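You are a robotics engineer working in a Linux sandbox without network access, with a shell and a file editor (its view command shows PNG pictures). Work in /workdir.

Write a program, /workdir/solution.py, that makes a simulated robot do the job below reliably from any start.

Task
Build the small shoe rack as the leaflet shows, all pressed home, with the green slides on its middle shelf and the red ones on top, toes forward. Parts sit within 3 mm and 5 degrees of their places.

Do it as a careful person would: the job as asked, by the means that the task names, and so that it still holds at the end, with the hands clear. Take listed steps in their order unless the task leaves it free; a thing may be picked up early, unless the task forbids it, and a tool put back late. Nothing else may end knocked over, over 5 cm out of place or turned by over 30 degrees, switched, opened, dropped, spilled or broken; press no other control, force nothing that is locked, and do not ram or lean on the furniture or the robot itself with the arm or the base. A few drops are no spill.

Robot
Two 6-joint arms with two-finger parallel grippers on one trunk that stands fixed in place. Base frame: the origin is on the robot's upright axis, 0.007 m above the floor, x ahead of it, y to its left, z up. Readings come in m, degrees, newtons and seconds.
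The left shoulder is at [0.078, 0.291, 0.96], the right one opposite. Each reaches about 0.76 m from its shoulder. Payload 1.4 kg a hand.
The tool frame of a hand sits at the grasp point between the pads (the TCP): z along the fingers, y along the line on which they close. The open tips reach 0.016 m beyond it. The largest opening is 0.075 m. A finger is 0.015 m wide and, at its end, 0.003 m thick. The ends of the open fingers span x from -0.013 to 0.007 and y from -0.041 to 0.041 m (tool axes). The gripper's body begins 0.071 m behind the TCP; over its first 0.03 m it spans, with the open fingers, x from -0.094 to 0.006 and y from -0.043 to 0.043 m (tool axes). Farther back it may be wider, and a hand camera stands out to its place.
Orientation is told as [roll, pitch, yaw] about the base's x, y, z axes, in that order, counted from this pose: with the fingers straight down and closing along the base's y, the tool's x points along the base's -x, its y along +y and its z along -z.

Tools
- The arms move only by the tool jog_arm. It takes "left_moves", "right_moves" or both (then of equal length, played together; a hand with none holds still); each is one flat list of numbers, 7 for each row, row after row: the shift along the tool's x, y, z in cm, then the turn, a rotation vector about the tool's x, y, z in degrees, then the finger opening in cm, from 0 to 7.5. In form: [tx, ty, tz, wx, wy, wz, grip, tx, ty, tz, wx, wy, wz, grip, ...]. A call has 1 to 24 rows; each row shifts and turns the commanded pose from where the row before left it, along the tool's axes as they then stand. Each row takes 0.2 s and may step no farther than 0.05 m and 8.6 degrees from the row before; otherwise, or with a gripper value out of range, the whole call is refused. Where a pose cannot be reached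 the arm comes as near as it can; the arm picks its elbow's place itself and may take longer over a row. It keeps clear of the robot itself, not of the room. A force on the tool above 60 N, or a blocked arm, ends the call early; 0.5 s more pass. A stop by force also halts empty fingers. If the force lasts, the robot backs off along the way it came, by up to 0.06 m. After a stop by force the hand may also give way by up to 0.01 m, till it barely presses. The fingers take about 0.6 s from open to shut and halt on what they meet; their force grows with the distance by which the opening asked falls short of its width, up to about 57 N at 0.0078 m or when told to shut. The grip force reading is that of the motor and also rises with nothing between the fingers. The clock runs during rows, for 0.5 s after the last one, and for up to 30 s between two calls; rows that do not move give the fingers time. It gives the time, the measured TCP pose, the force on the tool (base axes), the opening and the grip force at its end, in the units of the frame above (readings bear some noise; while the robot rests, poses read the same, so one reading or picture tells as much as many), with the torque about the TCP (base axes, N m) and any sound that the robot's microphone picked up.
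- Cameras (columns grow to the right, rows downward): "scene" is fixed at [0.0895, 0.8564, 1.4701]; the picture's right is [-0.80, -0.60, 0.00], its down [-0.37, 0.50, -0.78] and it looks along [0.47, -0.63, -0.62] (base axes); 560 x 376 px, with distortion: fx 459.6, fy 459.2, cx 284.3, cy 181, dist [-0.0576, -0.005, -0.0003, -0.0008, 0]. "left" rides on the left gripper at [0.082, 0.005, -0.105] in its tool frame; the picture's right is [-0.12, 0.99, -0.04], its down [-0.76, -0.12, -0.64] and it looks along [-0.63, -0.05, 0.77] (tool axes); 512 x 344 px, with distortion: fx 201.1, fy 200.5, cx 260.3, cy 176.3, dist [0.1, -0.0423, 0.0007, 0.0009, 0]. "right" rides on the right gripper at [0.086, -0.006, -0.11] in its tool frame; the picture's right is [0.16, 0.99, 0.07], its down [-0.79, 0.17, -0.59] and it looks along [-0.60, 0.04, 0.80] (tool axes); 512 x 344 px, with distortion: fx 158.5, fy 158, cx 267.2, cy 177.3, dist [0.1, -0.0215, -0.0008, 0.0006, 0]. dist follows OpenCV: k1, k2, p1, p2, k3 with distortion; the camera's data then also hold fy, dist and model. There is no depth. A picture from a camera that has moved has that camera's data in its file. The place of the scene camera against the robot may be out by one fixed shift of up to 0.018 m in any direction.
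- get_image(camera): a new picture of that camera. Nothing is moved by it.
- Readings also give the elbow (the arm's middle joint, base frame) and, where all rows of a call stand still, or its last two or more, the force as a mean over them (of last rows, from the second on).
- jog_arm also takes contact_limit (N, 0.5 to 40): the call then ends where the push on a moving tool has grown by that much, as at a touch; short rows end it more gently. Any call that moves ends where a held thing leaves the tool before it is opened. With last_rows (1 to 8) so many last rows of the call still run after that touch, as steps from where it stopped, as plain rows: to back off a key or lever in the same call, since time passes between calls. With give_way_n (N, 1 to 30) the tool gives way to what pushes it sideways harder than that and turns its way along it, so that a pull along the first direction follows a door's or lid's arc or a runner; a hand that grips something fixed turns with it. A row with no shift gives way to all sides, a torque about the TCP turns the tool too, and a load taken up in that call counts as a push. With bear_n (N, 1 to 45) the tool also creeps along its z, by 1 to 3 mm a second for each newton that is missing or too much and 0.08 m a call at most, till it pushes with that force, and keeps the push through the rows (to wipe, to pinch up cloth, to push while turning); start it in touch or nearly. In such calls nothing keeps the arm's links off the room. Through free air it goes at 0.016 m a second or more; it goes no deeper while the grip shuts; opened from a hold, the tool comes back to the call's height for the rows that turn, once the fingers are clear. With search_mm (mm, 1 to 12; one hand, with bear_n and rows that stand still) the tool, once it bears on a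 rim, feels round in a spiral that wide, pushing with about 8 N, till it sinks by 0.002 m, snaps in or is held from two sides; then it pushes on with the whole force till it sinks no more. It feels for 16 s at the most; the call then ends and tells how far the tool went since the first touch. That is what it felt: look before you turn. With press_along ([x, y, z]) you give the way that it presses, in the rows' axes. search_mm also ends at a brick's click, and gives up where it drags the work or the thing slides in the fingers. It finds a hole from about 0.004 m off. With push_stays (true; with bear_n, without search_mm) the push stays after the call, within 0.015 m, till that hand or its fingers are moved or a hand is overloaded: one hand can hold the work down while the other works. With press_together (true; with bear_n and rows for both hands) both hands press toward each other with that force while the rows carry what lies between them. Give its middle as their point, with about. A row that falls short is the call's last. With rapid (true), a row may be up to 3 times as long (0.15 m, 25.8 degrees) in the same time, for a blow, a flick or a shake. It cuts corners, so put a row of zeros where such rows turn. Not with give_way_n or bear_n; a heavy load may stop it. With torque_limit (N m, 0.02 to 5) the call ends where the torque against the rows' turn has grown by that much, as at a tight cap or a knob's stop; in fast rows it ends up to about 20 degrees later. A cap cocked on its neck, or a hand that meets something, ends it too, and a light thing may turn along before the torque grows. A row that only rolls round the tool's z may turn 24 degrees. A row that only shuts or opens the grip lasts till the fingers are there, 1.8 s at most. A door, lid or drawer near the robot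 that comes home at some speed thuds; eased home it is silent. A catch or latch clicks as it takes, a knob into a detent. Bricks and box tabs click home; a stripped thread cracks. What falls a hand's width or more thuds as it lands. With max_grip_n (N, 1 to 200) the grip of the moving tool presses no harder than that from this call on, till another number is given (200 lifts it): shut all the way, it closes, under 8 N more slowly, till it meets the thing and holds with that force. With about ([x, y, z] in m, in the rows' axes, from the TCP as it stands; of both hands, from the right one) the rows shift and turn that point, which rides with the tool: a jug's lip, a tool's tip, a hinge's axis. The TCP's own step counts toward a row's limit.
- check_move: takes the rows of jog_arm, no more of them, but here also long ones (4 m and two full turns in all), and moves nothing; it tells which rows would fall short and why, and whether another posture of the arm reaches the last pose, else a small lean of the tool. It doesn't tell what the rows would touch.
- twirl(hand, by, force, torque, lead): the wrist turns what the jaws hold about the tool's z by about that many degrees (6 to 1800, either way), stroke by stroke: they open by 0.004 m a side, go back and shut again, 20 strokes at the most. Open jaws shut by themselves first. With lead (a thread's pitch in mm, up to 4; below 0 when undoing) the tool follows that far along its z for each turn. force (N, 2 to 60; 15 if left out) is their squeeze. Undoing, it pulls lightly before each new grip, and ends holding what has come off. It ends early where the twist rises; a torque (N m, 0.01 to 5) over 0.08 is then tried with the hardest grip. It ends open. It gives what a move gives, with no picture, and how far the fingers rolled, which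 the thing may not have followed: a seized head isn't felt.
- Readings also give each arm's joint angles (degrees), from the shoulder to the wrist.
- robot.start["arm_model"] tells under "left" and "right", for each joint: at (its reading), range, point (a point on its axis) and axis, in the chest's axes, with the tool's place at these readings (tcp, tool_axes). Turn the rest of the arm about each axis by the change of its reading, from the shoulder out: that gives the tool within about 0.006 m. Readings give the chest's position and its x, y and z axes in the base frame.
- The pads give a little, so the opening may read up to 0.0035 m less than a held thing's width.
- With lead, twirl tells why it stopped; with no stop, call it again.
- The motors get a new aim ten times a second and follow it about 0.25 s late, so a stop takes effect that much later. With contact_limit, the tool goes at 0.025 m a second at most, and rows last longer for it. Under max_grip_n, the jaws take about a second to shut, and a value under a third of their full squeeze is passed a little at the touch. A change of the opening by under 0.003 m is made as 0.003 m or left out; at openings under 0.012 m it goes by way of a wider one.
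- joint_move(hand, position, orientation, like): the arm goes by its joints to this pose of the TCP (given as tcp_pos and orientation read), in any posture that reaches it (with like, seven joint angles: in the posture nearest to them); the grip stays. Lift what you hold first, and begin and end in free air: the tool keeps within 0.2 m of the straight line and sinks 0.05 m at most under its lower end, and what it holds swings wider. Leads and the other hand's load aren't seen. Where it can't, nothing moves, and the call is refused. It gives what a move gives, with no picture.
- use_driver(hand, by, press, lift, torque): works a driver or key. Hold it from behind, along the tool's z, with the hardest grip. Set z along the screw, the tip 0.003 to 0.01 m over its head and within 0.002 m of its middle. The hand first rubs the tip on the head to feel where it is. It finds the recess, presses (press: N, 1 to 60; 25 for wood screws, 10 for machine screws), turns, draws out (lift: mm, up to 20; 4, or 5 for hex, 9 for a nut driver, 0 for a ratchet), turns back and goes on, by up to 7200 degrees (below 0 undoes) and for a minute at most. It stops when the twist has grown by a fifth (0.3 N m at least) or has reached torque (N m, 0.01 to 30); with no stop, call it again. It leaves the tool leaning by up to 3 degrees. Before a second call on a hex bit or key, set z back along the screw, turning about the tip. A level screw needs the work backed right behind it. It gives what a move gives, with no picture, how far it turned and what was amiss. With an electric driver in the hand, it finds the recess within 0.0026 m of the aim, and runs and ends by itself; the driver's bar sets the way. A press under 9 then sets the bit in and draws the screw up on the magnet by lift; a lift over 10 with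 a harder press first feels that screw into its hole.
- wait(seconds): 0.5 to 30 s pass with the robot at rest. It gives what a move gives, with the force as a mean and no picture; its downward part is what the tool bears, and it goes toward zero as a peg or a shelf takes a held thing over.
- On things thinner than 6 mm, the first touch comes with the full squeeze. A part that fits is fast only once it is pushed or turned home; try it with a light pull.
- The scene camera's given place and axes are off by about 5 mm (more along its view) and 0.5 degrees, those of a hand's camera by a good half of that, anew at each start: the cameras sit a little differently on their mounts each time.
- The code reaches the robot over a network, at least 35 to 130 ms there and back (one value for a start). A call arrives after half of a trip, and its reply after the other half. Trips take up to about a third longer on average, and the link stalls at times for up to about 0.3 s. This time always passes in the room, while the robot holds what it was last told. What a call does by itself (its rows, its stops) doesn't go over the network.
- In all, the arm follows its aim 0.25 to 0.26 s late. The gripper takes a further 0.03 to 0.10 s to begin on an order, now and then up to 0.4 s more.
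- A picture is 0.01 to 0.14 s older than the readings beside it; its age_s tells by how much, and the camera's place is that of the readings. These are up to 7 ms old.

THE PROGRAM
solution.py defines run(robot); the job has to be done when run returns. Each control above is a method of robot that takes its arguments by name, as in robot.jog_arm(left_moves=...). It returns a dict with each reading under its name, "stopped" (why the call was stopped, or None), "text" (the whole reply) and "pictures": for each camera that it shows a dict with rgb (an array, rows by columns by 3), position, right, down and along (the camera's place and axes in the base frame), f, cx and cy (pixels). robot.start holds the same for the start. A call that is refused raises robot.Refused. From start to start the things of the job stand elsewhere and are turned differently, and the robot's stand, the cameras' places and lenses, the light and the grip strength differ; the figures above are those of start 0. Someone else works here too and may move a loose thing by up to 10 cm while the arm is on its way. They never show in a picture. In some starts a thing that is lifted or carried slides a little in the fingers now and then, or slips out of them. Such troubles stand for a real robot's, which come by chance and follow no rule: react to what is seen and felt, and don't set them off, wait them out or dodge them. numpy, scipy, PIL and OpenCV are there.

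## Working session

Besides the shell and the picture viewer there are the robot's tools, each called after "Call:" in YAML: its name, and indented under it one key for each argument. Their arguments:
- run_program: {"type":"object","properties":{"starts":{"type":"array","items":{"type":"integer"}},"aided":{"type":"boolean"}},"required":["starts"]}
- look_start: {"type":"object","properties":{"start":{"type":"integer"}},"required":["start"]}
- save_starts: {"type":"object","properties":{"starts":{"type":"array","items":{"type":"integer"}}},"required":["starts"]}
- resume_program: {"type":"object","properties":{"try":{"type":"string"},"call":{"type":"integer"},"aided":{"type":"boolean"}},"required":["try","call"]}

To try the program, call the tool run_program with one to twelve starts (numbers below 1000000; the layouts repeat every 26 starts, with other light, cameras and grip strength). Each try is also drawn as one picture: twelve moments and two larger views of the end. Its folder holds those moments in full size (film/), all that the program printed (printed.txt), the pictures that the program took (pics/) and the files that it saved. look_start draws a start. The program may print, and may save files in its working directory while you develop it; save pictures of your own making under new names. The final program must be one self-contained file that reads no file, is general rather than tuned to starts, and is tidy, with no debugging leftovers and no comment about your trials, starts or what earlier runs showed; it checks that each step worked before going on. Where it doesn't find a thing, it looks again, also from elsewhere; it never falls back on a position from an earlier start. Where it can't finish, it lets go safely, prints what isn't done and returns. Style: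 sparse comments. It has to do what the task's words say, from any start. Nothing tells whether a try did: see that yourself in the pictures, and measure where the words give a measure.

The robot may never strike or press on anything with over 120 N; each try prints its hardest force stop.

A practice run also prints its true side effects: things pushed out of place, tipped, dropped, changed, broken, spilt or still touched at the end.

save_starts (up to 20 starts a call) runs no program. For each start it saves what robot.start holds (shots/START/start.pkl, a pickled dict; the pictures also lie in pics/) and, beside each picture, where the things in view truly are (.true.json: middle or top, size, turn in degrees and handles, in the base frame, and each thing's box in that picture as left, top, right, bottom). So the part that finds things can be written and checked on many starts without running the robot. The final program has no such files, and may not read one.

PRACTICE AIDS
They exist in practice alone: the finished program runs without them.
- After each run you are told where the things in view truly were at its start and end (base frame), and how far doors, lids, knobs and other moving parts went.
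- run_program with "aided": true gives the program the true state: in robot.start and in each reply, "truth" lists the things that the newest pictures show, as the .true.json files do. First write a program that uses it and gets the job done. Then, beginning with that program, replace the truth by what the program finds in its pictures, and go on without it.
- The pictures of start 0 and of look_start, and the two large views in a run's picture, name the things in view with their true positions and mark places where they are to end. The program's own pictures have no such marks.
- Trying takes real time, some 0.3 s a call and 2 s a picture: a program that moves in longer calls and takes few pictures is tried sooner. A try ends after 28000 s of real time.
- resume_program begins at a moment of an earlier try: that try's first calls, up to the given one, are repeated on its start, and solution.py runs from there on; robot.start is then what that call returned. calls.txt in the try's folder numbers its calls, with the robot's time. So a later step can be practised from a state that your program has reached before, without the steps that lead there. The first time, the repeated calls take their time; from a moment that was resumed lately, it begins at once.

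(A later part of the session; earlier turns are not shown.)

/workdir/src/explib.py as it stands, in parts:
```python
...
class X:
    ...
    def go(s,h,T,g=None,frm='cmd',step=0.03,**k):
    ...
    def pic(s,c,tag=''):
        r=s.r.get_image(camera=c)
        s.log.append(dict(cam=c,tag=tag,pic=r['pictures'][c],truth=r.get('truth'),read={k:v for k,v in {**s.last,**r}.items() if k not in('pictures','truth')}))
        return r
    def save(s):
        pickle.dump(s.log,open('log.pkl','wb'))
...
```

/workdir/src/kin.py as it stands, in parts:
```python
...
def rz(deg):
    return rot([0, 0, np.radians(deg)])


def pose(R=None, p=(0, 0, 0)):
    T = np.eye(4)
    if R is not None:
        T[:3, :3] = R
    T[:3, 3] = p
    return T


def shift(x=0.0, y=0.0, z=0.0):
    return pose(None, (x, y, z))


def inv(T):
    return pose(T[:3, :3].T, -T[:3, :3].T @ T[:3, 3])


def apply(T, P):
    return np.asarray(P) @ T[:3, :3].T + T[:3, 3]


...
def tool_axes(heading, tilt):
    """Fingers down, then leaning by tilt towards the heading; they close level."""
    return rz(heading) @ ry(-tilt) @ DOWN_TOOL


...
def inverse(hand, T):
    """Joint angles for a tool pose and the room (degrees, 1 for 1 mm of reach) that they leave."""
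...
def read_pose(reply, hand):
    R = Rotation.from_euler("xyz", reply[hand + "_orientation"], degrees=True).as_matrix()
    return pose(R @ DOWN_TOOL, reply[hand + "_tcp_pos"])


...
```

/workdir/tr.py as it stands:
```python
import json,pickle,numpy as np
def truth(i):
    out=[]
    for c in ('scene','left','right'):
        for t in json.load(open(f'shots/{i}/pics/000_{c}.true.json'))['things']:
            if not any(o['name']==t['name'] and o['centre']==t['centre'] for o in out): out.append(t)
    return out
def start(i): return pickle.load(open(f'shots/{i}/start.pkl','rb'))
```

View /workdir/v/a.png

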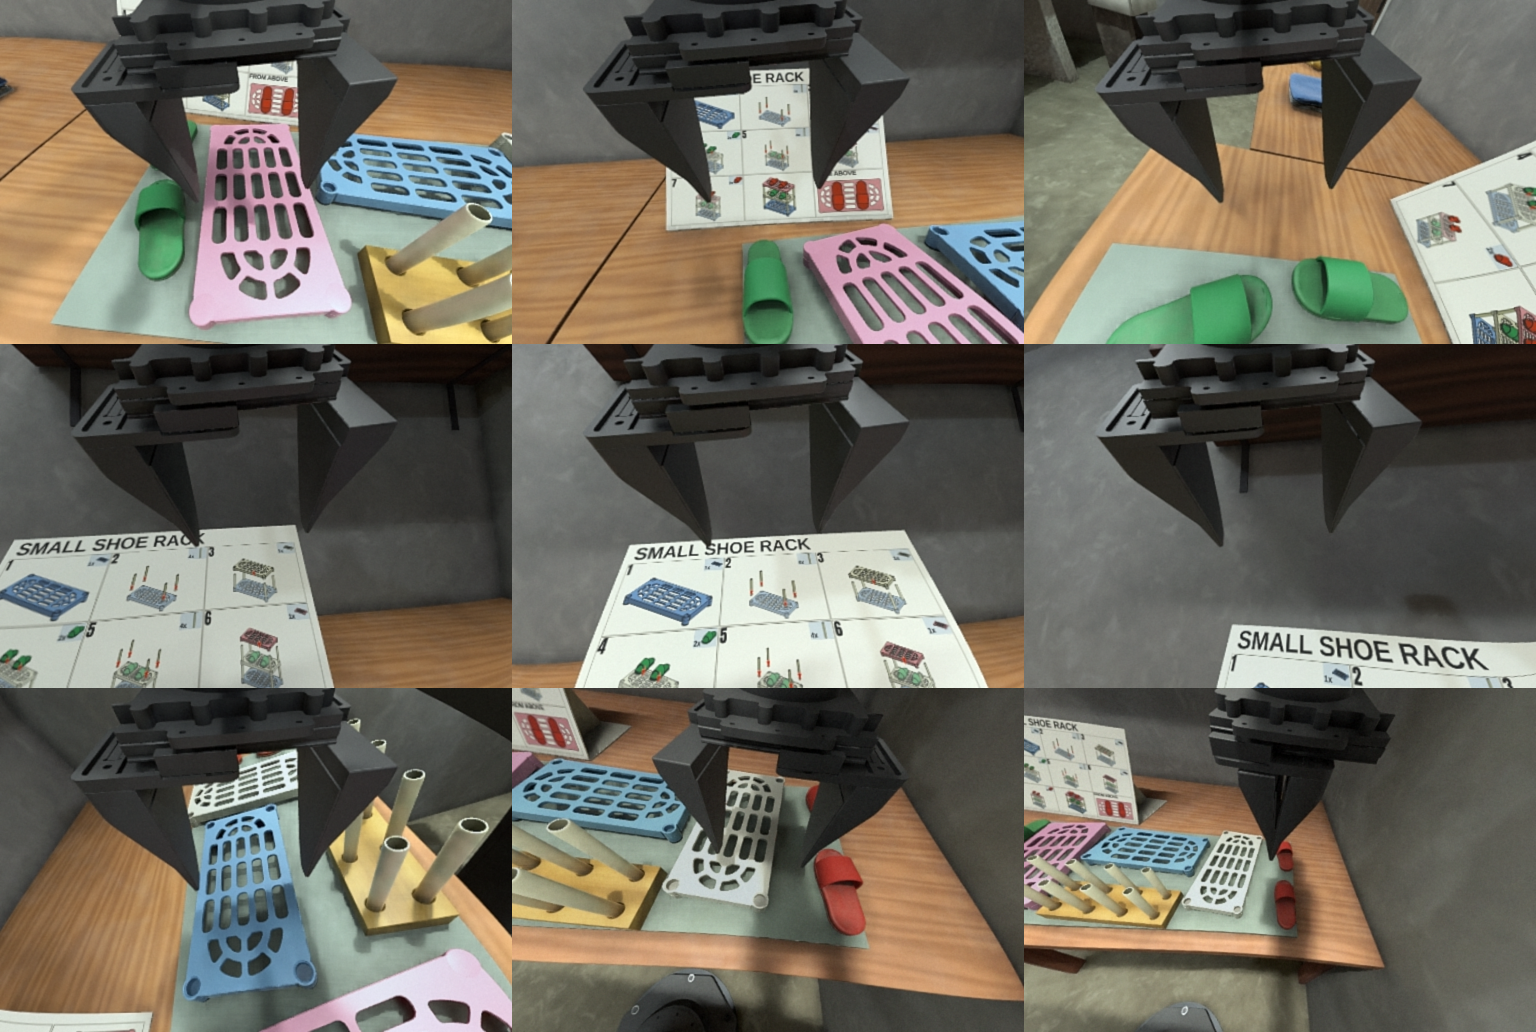

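```bash
cd /workdir; cat > e2.py <<'E'
def ok(h,p,hd,tl):
    while inverse(h,pose(tool_axes(hd,tl),p))[1]<6 and tl<80: tl+=1
    return pose(tool_axes(hd,tl),p)
def run(robot):
    x=X(robot)
    h='left'
    for p,hd,tl in [((0.40,0.30,0.95),0,5),((0.47,0.30,0.88),15,-20),((0.42,0.30,0.81),15,-15),((0.50,0.32,0.81),15,-15),((0.44,0.43,0.84),28,-15),((0.54,0.46,0.83),0,10),((0.40,0.45,0.82),100,0),((0.45,0.45,0.9),50,10),((0.62,0.43,0.98),0,35),((0.69,0.31,0.86),0,35),((0.70,0.31,0.83),0,35),((0.69,0.44,0.83),0,35),((0.69,0.55,0.87),15,40),((0.55,0.3,1.0),0,30),((0.54,0.16,0.90),-90,0),((0.54,0.16,0.81),-90,0),((0.50,0.25,0.95),-90,0),((0.45,0.3,0.98),0,10)]:
        x.go(h,ok(h,p,hd,tl));x.pic(h)
    h='right'
    for p,hd,tl in [((0.40,-0.25,0.97),0,0),((0.48,-0.166,0.88),0,-10),((0.46,-0.166,0.81),0,-15),((0.52,-0.166,0.81),0,0),((0.45,-0.166,0.82),0,40),((0.45,-0.25,0.95),0,20)]:
        x.go(h,ok(h,p,hd,tl));x.pic(h)
    A=x.cmd[h]
    print('drift')
    for i in range(3):
        x.go(h,shift(0.05,0,0)@A);x.go(h,shift(0.05,-.05,0.03)@A);x.go(h,A)
    print('small')
    for ax in range(3):
        for d in (1,2,3,2,1,0):
            v=[0,0,0];v[ax]=d/1000
            x.go(h,shift(*v)@A)
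    r=x.go(h,shift(0.3,0,0)@A);print(r['text'])
    x.save()
E
cat src/kin.py src/explib.py e2.py > solution.py
```

```text
(no output)
```

Call:
run_program:
  starts: [0]
  aided: true

```text
start 0: the program ran to its end; ended at 76 s after 76 calls; force stops 0; side effects: none; picture: runs/004_start0/film.png
truly, at the start (base frame, m): small blue shelf middle [0.548, 0.076, 0.759], turned -88.0 degrees; small green slide middle [0.398, 0.409, 0.769], turned 28.0 degrees; small green slide middle [0.543, 0.46, 0.769], turned -178.0 degrees; small red slide middle [0.446, -0.338, 0.769], turned 9.0 degrees; small red slide middle [0.615, -0.324, 0.769], turned 12.0 degrees; small cream shelf middle [0.532, -0.166, 0.759], turned 0.0 degrees; small pink shelf middle [0.466, 0.303, 0.759], turned -165.0 degrees; short tube middle [0.405, -0.053, 0.811], turned 18.0 degrees; short tube middle [0.359, -0.055, 0.811], turned 171.0 degrees; short tube middle [0.402, 0.014, 0.811], turned 82.0 degrees; short tube middle [0.356, 0.012, 0.811], turned -16.0 degrees; short tube middle [0.399, 0.081, 0.811], turned -179.0 degrees; short tube middle [0.353, 0.079, 0.811], turned 3.0 degrees; short tube middle [0.396, 0.148, 0.811], turned -175.0 degrees; short tube middle [0.35, 0.146, 0.811], turned -59.0 degrees; tube block middle [0.378, 0.047, 0.757], turned 93.0 degrees
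truly, at the end (base frame, m): small blue shelf middle [0.548, 0.076, 0.759], turned -88.0 degrees; small green slide middle [0.398, 0.409, 0.769], turned 28.0 degrees; small green slide middle [0.543, 0.46, 0.769], turned -178.0 degrees; small red slide middle [0.446, -0.338, 0.769], turned 9.0 degrees; small red slide middle [0.615, -0.324, 0.769], turned 12.0 degrees; small cream shelf middle [0.532, -0.166, 0.759], turned 0.0 degrees; small pink shelf middle [0.466, 0.303, 0.759], turned -165.0 degrees; short tube middle [0.405, -0.053, 0.811], turned 18.0 degrees; short tube middle [0.359, -0.055, 0.811], turned 171.0 degrees; short tube middle [0.402, 0.014, 0.811], turned 82.0 degrees; short tube middle [0.356, 0.012, 0.811], turned -16.0 degrees; short tube middle [0.399, 0.081, 0.811], turned -179.0 degrees; short tube middle [0.353, 0.079, 0.811], turned 3.0 degrees; short tube middle [0.396, 0.148, 0.811], turned -175.0 degrees; short tube middle [0.35, 0.146, 0.811], turned -59.0 degrees; rack board middle [0.494, 0.061, 0.739], turned -84.0 degrees
0.5] dq [-0.1  0.1  0.4 -0.   0.4 -0.5] F [1.3, -0.4, -0.3] w 0.075 room 36
right t 67.5 to [ 0.45  -0.248  0.95 ] err mm [-1.7  1.1 -2.4] deg [0.2 0.5 0.5] dq [ 0.1  0.1  0.3 -0.   0.4 -0.3] F [1.3, 0.4, -0.5] w 0.075 room 36
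right t 68.3 to [ 0.45  -0.249  0.95 ] err mm [-1.6  1.2 -2.2] deg [0.2 0.4 0.4] dq [ 0.   0.   0.3 -0.   0.3 -0.2] F [1.2, 0.0, -0.4] w 0.075 room 36
right t 69.2 to [ 0.45 -0.25  0.95] err mm [-2.1  0.8 -1.6] deg [0.2 0.3 0.3] dq [ 0.1 -0.1  0.5  0.   0.3 -0.1] F [2.2, -0.2, -0.6] w 0.075 room 36
right t 69.9 to [ 0.45  -0.25   0.951] err mm [-1.9  0.5 -2.6] deg [0.2 0.3 0.2] dq [-0.  -0.1  0.7 -0.2  0.3 -0.1] F [1.5, -0.2, -0.5] w 0.075 room 36
right t 70.7 to [ 0.45  -0.25   0.952] err mm [-0.2  0.9 -1.8] deg [0.2 0.  0.2] dq [-0.   0.   0.5 -0.4  0.3 -0.1] F [-1.4, 0.1, -1.0] w 0.075 room 36
right t 71.5 to [ 0.45  -0.25   0.953] err mm [ 0.5  1.  -2.1] deg [ 0.3 -0.1  0.2] dq [-0.   0.   0.5 -0.7  0.3 -0.1] F [-0.3, -0.3, -2.0] w 0.075 room 36
right t 72.3 to [ 0.45  -0.25   0.952] err mm [ 0.1  1.3 -1.1] deg [ 0.3 -0.1  0.2] dq [ 0.1 -0.1  0.4 -0.4  0.3 -0.1] F [2.3, 1.1, 0.5] w 0.075 room 36
right t 73.1 to [ 0.45  -0.25   0.951] err mm [-1.5  1.  -1.4] deg [0.2 0.1 0.3] dq [ 0.1 -0.1  0.5 -0.2  0.3 -0.1] F [1.8, 0.5, -0.4] w 0.075 room 36
right t 73.9 to [ 0.45 -0.25  0.95] err mm [-2.4  1.  -1.5] deg [0.2 0.3 0.3] dq [ 0.1 -0.1  0.5  0.   0.3 -0.1] F [2.6, 0.1, 0.7] w 0.075 room 36
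right t 75.6 to [ 0.75 -0.25  0.95] err mm [-163.9   -2.2    5.4] deg [-0.  -2.  -0.6] dq [ 1.2 -9.5  5.   2.4 -0.8  1.6] F [-0.6, -0.1, 1.0] w 0.075 room -156
time: 75.6
left_tcp_pos: [0.4504, 0.2991, 0.9775]
left_orientation: [0.1, -9.9, -0.4]
left_contact_force: [0.5, -0.3, -1.4]
left_moment: [0.0, -0.04, 0.0]
left_width: 0.075
left_grasp_force: 0.0
left_joint angles: [0.2, 27.5, 0.0, 70.1, 72.6, 90.0, -0.2]
left_elbow: [0.202, 0.3, 1.194]
right_tcp_pos: [0.5861, -0.2522, 0.9554]
right_orientation: [0.0, -22.0, -0.6]
right_contact_force: [-0.6, -0.1, 1.0]
right_moment: [0.01, -0.05, -0.04]
right_width: 0.075
right_grasp_force: 0.0
right_joint angles: [5.4, 60.4, 0.0, 18.8, 78.8, 92.2, 5.6]
right_elbow: [0.309, -0.276, 1.0901]
right hand out of reach, approached as far as the arm can: row 5 (row 5: the arm can't take that pose from this posture; short by 0.021 m and 0.0 degrees)
right joints allow a turn about the tool's z of: [110.0, -120.0]
chest position: [0.0001, 0.0002, 0.96]
chest axes: [[1.0, 0.0, 0.0], [0.0, 1.0, 0.0], [0.0, 0.0, 1.0]]
```

```bash
cd /workdir; sed -n '1,6p;25,44p' runs/004_start0/printed.txt | cut -c1-135; python3 - <<'E'
import pickle,cv2,numpy as np
L=pickle.load(open('runs/004_start0/log.pkl','rb'))
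ims=[cv2.resize(L[i]['pic']['rgb'][::-1,::-1,::-1],None,fx=1.6,fy=1.6,interpolation=cv2.INTER_CUBIC) for i in (10,11,6,15,20,22)]
cv2.imwrite('v/a.png',np.vstack([np.hstack(ims[i*2:i*2+2]) for i in range(3)]))
E
```

```text
left t 2.0 to [0.4  0.3  0.95] err mm [-0.8 -1.9  2.1] deg [-0.   0.4  0.9] dq [-0.2  0.2 -0.7  1.   0.1 -1.1] F [-1.7, -0.2, -0.7] w 0
left t 3.5 to [0.47 0.3  0.88] err mm [3.3 0.5 1.5] deg [ 0.6 -1.5 -1.2] dq [-0.3 -0.9  0.8 -1.3  0.6  0.9] F [-3.1, -0.6, -0.2] w 0.07
left t 4.8 to [0.42 0.3  0.81] err mm [-2.7 -0.9  5.6] deg [0.6 0.9 0.4] dq [-0.2 -0.3 -0.4  1.5  0.4 -0.7] F [0.0, 0.1, 0.3] w 0.075 r
left t 6.3 to [0.5  0.32 0.81] err mm [ 3.8 -1.5  2.9] deg [-0.3 -0.6  0.5] dq [-0.   0.3 -1.5  0.5 -0.5 -0.4] F [-1.5, -0.4, 0.9] w 0.
left t 8.0 to [0.44 0.43 0.84] err mm [ 3.5 -2.2 -3. ] deg [0.  0.  0.4] dq [-0.4  0.9 -1.   0.1 -0.1 -0.7] F [3.6, 1.4, 0.7] w 0.075 r
left t 9.9 to [0.54 0.46 0.83] err mm [-5.2 -1.3  2.2] deg [0.1 1.  1.3] dq [-0.  -0.7  0.8  0.7  0.7 -1.3] F [-1.9, -0.7, 0.3] w 0.075
drift
right t 50.9 to [ 0.5  -0.25  0.95] err mm [ 2.8 -0.8  0.9] deg [-0.2 -1.4 -0.7] dq [-0.  -0.7  1.1 -1.7 -0.6  0.5] F [-1.5, -0.8, -0.6
right t 51.9 to [ 0.5  -0.3   0.98] err mm [ 3.9 -1.  -0.6] deg [-0.5 -1.1 -1.2] dq [ 0.1 -0.2  0.6 -1.6 -0.9  1.1] F [-1.7, 0.0, -0.5]
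right t 53.1 to [ 0.45 -0.25  0.95] err mm [-7.7  3.4 -2.4] deg [0.2 1.4 1.1] dq [ 0.4 -0.3  0.8  0.9  0.6 -0.5] F [2.6, -0.1, 0.2] w 0
right t 54.1 to [ 0.5  -0.25  0.95] err mm [1.3 2.5 1. ] deg [ 0.4 -1.2 -0.5] dq [ 0.2 -0.9  1.3 -1.6 -0.   0.7] F [-2.7, 0.5, 0.2] w 0
right t 55.1 to [ 0.5  -0.3   0.98] err mm [ 4.  -0.1  0. ] deg [-0.5 -1.2 -1.2] dq [ 0.2 -0.3  0.6 -1.6 -1.   1.2] F [-2.1, 0.2, -1.3]
right t 56.3 to [ 0.45 -0.25  0.95] err mm [-5.7 -0.1 -3.8] deg [0.2 1.5 1. ] dq [-0.1  0.2  0.4  0.9  0.7 -1. ] F [1.7, 1.1, 1.3] w 0.
right t 57.3 to [ 0.5  -0.25  0.95] err mm [2.9 0.7 0.5] deg [ 0.4 -1.3 -0.3] dq [-0.  -0.6  1.1 -1.7  0.2  0.3] F [-2.2, -0.8, -0.8] w
right t 58.3 to [ 0.5  -0.3   0.98] err mm [ 3.2 -2.5 -3.5] deg [-0.5 -0.9 -1.3] dq [-0.1 -0.2  1.3 -2.  -0.9  0.9] F [-0.2, -0.4, -1.3
right t 59.5 to [ 0.45 -0.25  0.95] err mm [-5.5 -0.3 -4. ] deg [0.2 1.5 1. ] dq [-0.1  0.2  0.5  0.8  0.7 -1. ] F [2.2, -0.2, 0.3] w 0
small
right t 60.3 to [ 0.451 -0.25   0.95 ] err mm [-3.  -0.4 -3. ] deg [0.2 0.6 0.5] dq [-0.1 -0.   0.8 -0.1  0.4 -0.4] F [-1.3, -0.7, -1.2
right t 61.1 to [ 0.452 -0.25   0.95 ] err mm [-2.6 -0.1 -2.2] deg [0.2 0.4 0.5] dq [-0.1 -0.3  0.7 -0.1  0.4 -0.4] F [-1.7, -0.5, -0.5
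right t 61.9 to [ 0.453 -0.25   0.95 ] err mm [-1.9  0.8 -0.9] deg [0.2 0.1 0.5] dq [ 0.1 -0.3  0.6 -0.2  0.4 -0.4] F [-3.4, -0.8, -0.6
right t 62.8 to [ 0.452 -0.25   0.95 ] err mm [-1.7  0.7 -1.7] deg [0.2 0.3 0.5] dq [ 0.  -0.2  0.5 -0.1  0.4 -0.3] F [0.8, 0.2, 0.5] w
right t 63.6 to [ 0.451 -0.25   0.95 ] err mm [-0.8  0.3 -1.7] deg [0.2 0.3 0.5] dq [-0.1  0.1  0.3 -0.1  0.4 -0.4] F [2.1, 0.3, -0.1] 
right t 64.4 to [ 0.45 -0.25  0.95] err mm [-1.6  0.1 -3.1] deg [0.2 0.6 0.5] dq [-0.1  0.2  0.4  0.   0.4 -0.5] F [3.2, -0.7, 0.6] w 0
right t 65.2 to [ 0.45  -0.249  0.95 ] err mm [-1.4 -0.2 -2.6] deg [0.2 0.5 0.5] dq [-0.1  0.1  0.3 -0.   0.4 -0.5] F [-1.0, -0.7, -0.6
right t 66.0 to [ 0.45  -0.248  0.95 ] err mm [-1.6  0.6 -2.4] deg [0.2 0.5 0.6] dq [-0.   0.1  0.3 -0.   0.4 -0.4] F [-0.3, -0.4, -1.2
right t 66.8 to [ 0.45  -0.247  0.95 ] err mm [-1.7  0.1 -2.4] deg [0.2 0.5 0.5] dq [-0.1  0.1  0.4 -0.   0.4 -0.5] F [1.3, -0.4, -0.3]
```

View /workdir/v/a.png

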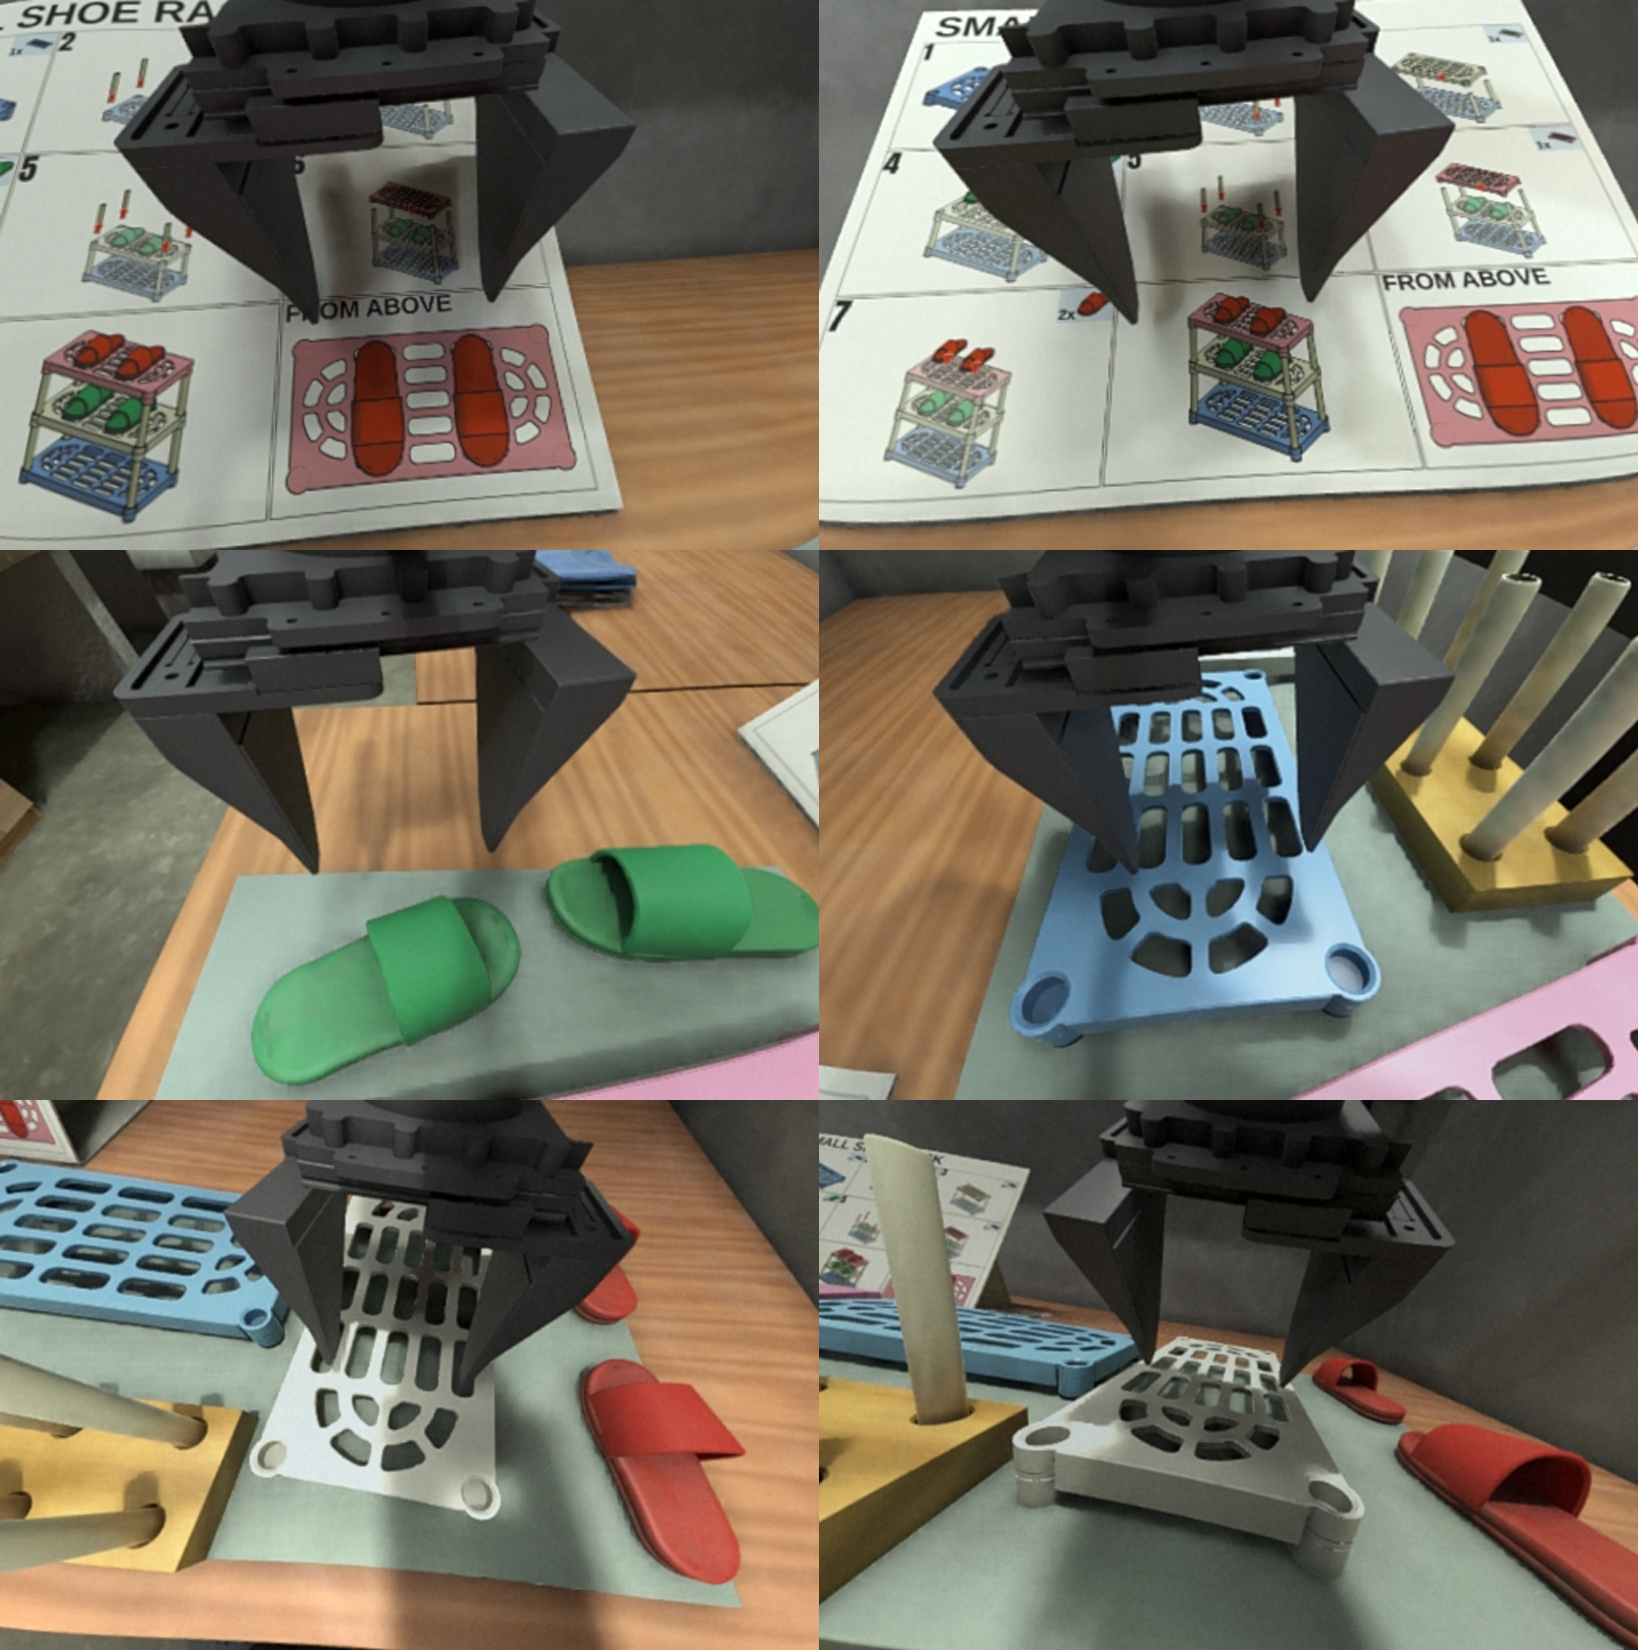

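```bash
cd /workdir; cat > src/cam.py <<'E'
class View:
    """One picture, its lens and the camera's pose as the robot reports it."""

    def __init__(self, picture):
        self.rgb = np.ascontiguousarray(picture["rgb"], np.uint8)
        self.h, self.w = self.rgb.shape[:2]
        axes = np.array([picture["right"], picture["down"], picture["along"]], float).T
        u, _, vt = np.linalg.svd(axes)
        self.T = pose(u @ vt, picture["position"])
        self.f = np.array([picture["f"], picture.get("fy", picture["f"])], float)
        self.c = np.array([picture["cx"], picture["cy"]], float) - PIXEL_CENTRE
        self.dist = np.array(picture.get("dist", np.zeros(5)), float)
        self.soft = cv2.GaussianBlur(self.rgb.astype(np.float32), (0, 0), 0.6)
        corners = self.rays(np.array([[0, 0], [self.w, 0], [0, self.h], [self.w, self.h]], float))
        self.rim = (corners[:, :2] ** 2).sum(1).max()

    def bend(self, x, y, r2):
        k1, k2, p1, p2, k3 = self.dist
        k = 1 + r2 * (k1 + r2 * (k2 + r2 * k3))
        return x * k + 2 * p1 * x * y + p2 * (r2 + 2 * x * x), y * k + p1 * (r2 + 2 * y * y) + 2 * p2 * x * y

    def rays(self, uv):
        """Directions (camera axes, z = 1) of pixels."""
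        seen = (np.asarray(uv, float) - self.c) / self.f
        k1, k2, _, _, k3 = self.dist
        r = np.linspace(0, 3, 600)
        bent = r * (1 + r ** 2 * (k1 + r ** 2 * (k2 + r ** 2 * k3)))
        n = np.argmax(np.r_[np.diff(bent) < 0.002, True]) + 1
        far = np.maximum(np.linalg.norm(seen, axis=-1, keepdims=True), 1e-9)
        xy = seen * np.interp(far, bent[:n], r[:n]) / far
        miss = seen - np.stack(self.bend(xy[..., 0], xy[..., 1], (xy ** 2).sum(-1)), -1)
        xy = xy + np.clip(miss, -0.01, 0.01)
        return np.concatenate([xy, np.ones_like(far)], -1)

    def project(self, P):
        """Pixels of points (camera axes) and whether they lie in the picture."""
        z = np.maximum(P[..., 2], 1e-3)
        x, y = np.clip(P[..., 0] / z, -9, 9), np.clip(P[..., 1] / z, -9, 9)
        r2 = x * x + y * y
        uv = np.stack(self.bend(x, y, np.minimum(r2, self.rim)), -1) * self.f + self.c
        inside = (uv > 2).all(-1) & (uv[..., 0] < self.w - 3) & (uv[..., 1] < self.h - 3)
        return uv, inside & (P[..., 2] > 0.01) & (r2 < 0.9 * self.rim)


def sample(image, uv):
    flat = np.asarray(uv, np.float32).reshape(-1, 2)
    n = len(flat)
    grid = np.zeros((n + -n % 512 or 512, 2), np.float32)
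    grid[:n] = flat
    out = cv2.remap(image, grid.reshape(-1, 512, 2), None, cv2.INTER_LINEAR, borderMode=cv2.BORDER_REPLICATE)
    return out.reshape(len(grid), -1)[:n].reshape(uv.shape[:-1] + image.shape[2:])
E
cat > dev.py <<'E'
import pickle,json,sys,os,glob,time
PIXEL_CENTRE=0.0
for _m in os.environ.get('MODS','kin cam').split(): exec(compile(open(f'/workdir/src/{_m}.py').read(),f'src/{_m}.py','exec'))
from tr import truth,start
np.set_printoptions(precision=4,suppress=True,linewidth=170)
def tpose(t,top=True):
    return pose(rz(t['yaw']),[*t['centre'][:2],t['foot_top_z'][1 if top else 0]])
def thing(T,n): return [t for t in T if n in t['name']]
def grid(ims,n):
    ims=list(ims);ims+=[ims[0]*0]*(-len(ims)%n)
    return np.vstack([np.hstack(ims[i:i+n]) for i in range(0,len(ims),n)])
def show(im,name='a'): cv2.imwrite(f'/workdir/v/{name}.png',np.ascontiguousarray(im[...,::-1] if im.ndim==3 else im))
def rect(v,T,hx,hy,res):
    X,Y=np.meshgrid(np.arange(-hx,hx,res),np.arange(hy,-hy,-res))
    uv,ok=v.project(apply(T,np.stack([X,Y,0*X],-1)))
    return cv2.remap(v.rgb,uv.astype(np.float32),None,cv2.INTER_CUBIC)*ok[...,None].astype(np.uint8)
E
python3 - <<'E'
from dev import *
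L=pickle.load(open('runs/004_start0/log.pkl','rb'))
T=truth(0)
ims=[]
for i,n in ((14,'blue'),(19,'cream')):
    v=View(L[i]['pic'])
    ims.append(rect(v,inv(v.T)@tpose(thing(T,n)[0]),0.2,0.1,0.0004))
v=View(start(2)['pictures']['scene'])
ims.append(rect(v,inv(v.T)@tpose(thing(truth(2),'cream')[0]),0.2,0.1,0.0004))
print(thing(truth(2),'cream'))
v=View(L[10]['pic'])
# leaflet top view: boss centres
uv=np.array([[301,349],[538,333],[566,460],[297,482]])/1.6
uv=np.array([511,343])-(uv-0.1875)
r=v.rays(uv)[:,:2]
H=cv2.getPerspectiveTransform(np.float32([[-.138,.063],[.138,.063],[.138,-.063],[-.138,-.063]]),np.float32(r))
M=np.eye(4);M[:3,0]=H[:,0];M[:3,1]=H[:,1];M[:3,3]=H[:,2]
ims.append(rect(v,M,0.2,0.1,0.0004))
show(grid(ims,2))
E
```

```text
[{'name': 'small cream shelf', 'centre': [0.484, 0.224, 0.763], 'size': [0.323, 0.162, 0.032], 'yaw': 4.0, 'tilt': 0, 'foot_top_z': [0.747, 0.78], 'box': [194, 209, 344, 315]}]
```

View /workdir/v/a.png

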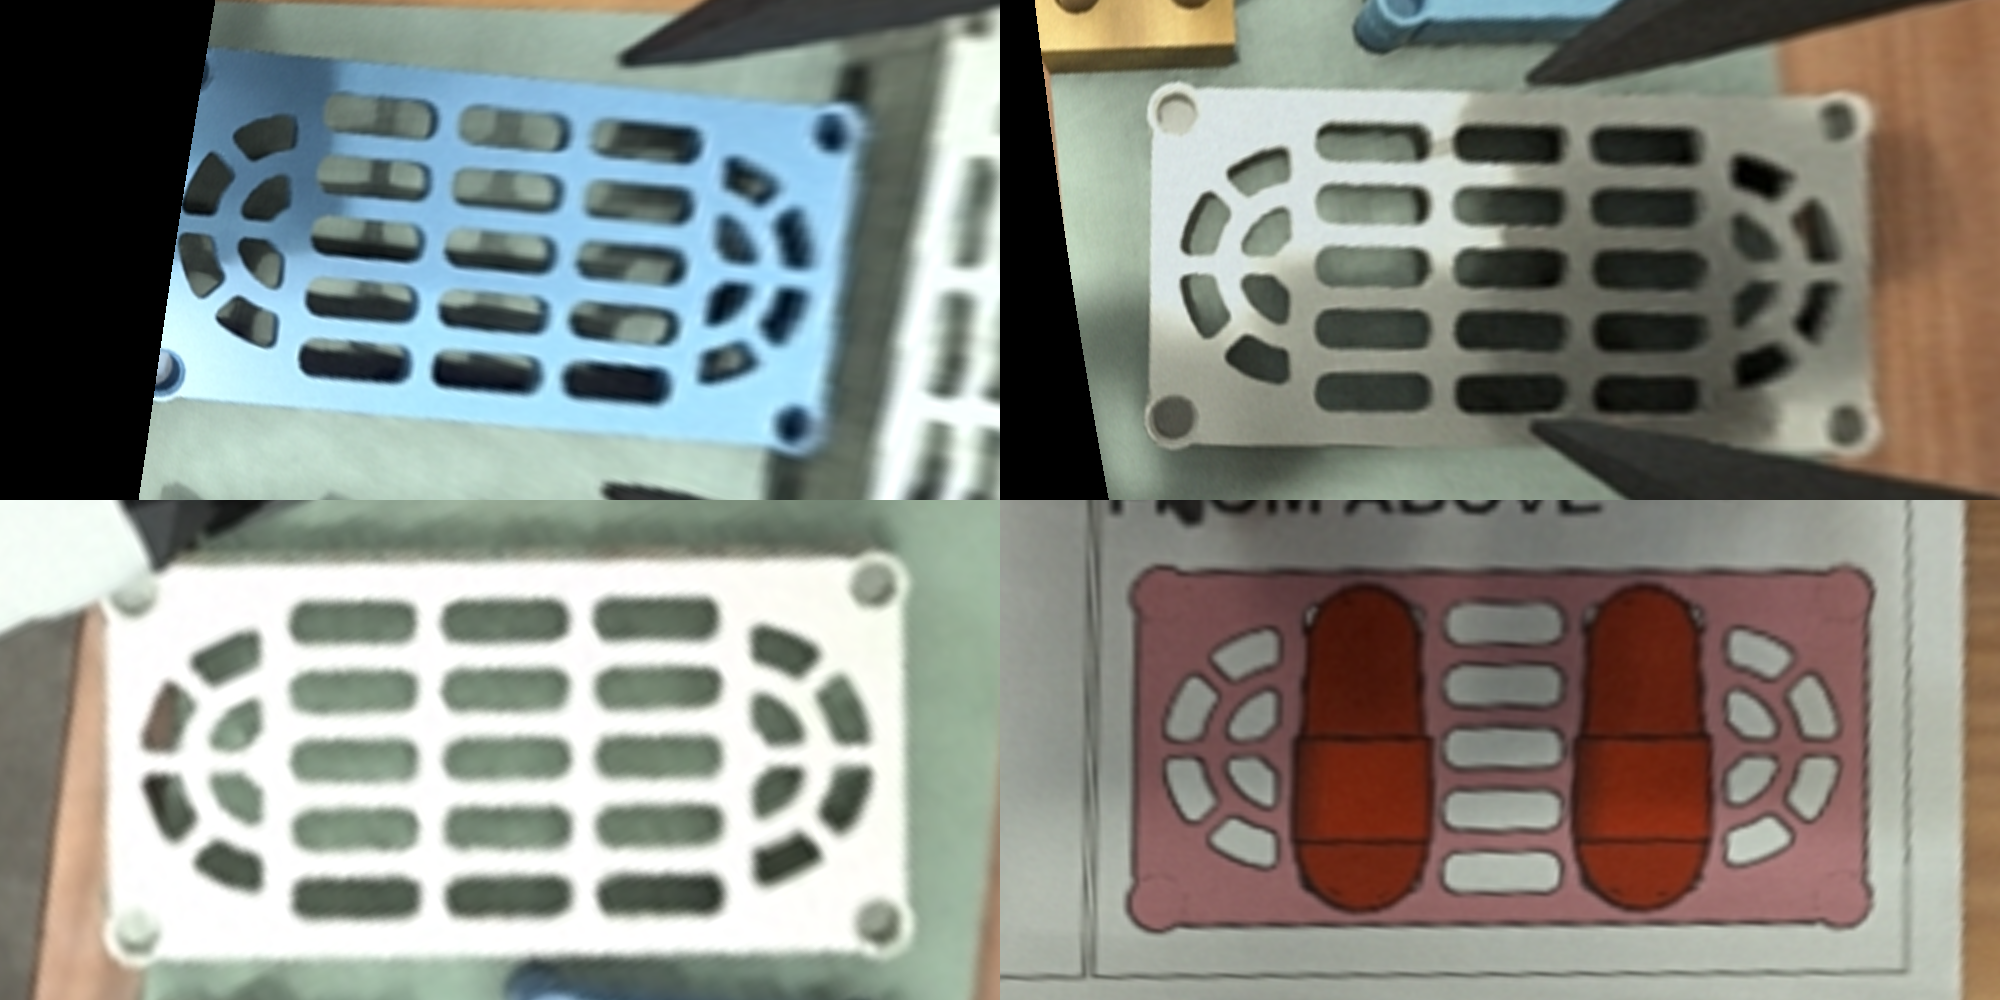

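```bash
cd /workdir; python3 - <<'E'
from dev import *
L=pickle.load(open('runs/003_start0/log.pkl','rb'))
L2=pickle.load(open('runs/004_start0/log.pkl','rb'))
ims=[]
# map the inner faces of the open fingers (plane y=+-w/2) to x,z
for e,h in ((L2[11],'left'),(L2[19],'right')):
    v=View(e['pic']);M=inv(v.T)@read_pose(e['read'],h)
    for sy in (1,-1):
        P=pose(np.array([[1,0,0],[0,0,-1],[0,1,0.]]).T,(-0.03,sy*0.0375,-0.03))
        im=rect(v,M@P,0.05,0.06,0.00025)
        im=((im/255.)**0.6*255).astype(np.uint8)
        for k in range(-8,3): cv2.line(im,(int((k*.01+.08)/.00025),0),(int((k*.01+.08)/.00025),999),(255,0,0) if k==0 else (0,200,200),1)
        for k in range(-9,4): cv2.line(im,(0,int((k*.01+.09)/.00025)),(999,int((k*.01+.09)/.00025)),(255,0,0) if k==0 else (0,200,200),1)
        ims.append(im[:480,:400])
a=np.hstack(ims)
b=np.hstack([cv2.resize(((L[i]['pic']['rgb'][::-1,::-1][0:200,130:397]/255.)**0.55*255).astype(np.uint8),(800,600),interpolation=cv2.INTER_CUBIC) for i in (23,26)])
show(np.vstack([a,b]))
E
```

```text
(no output)
```

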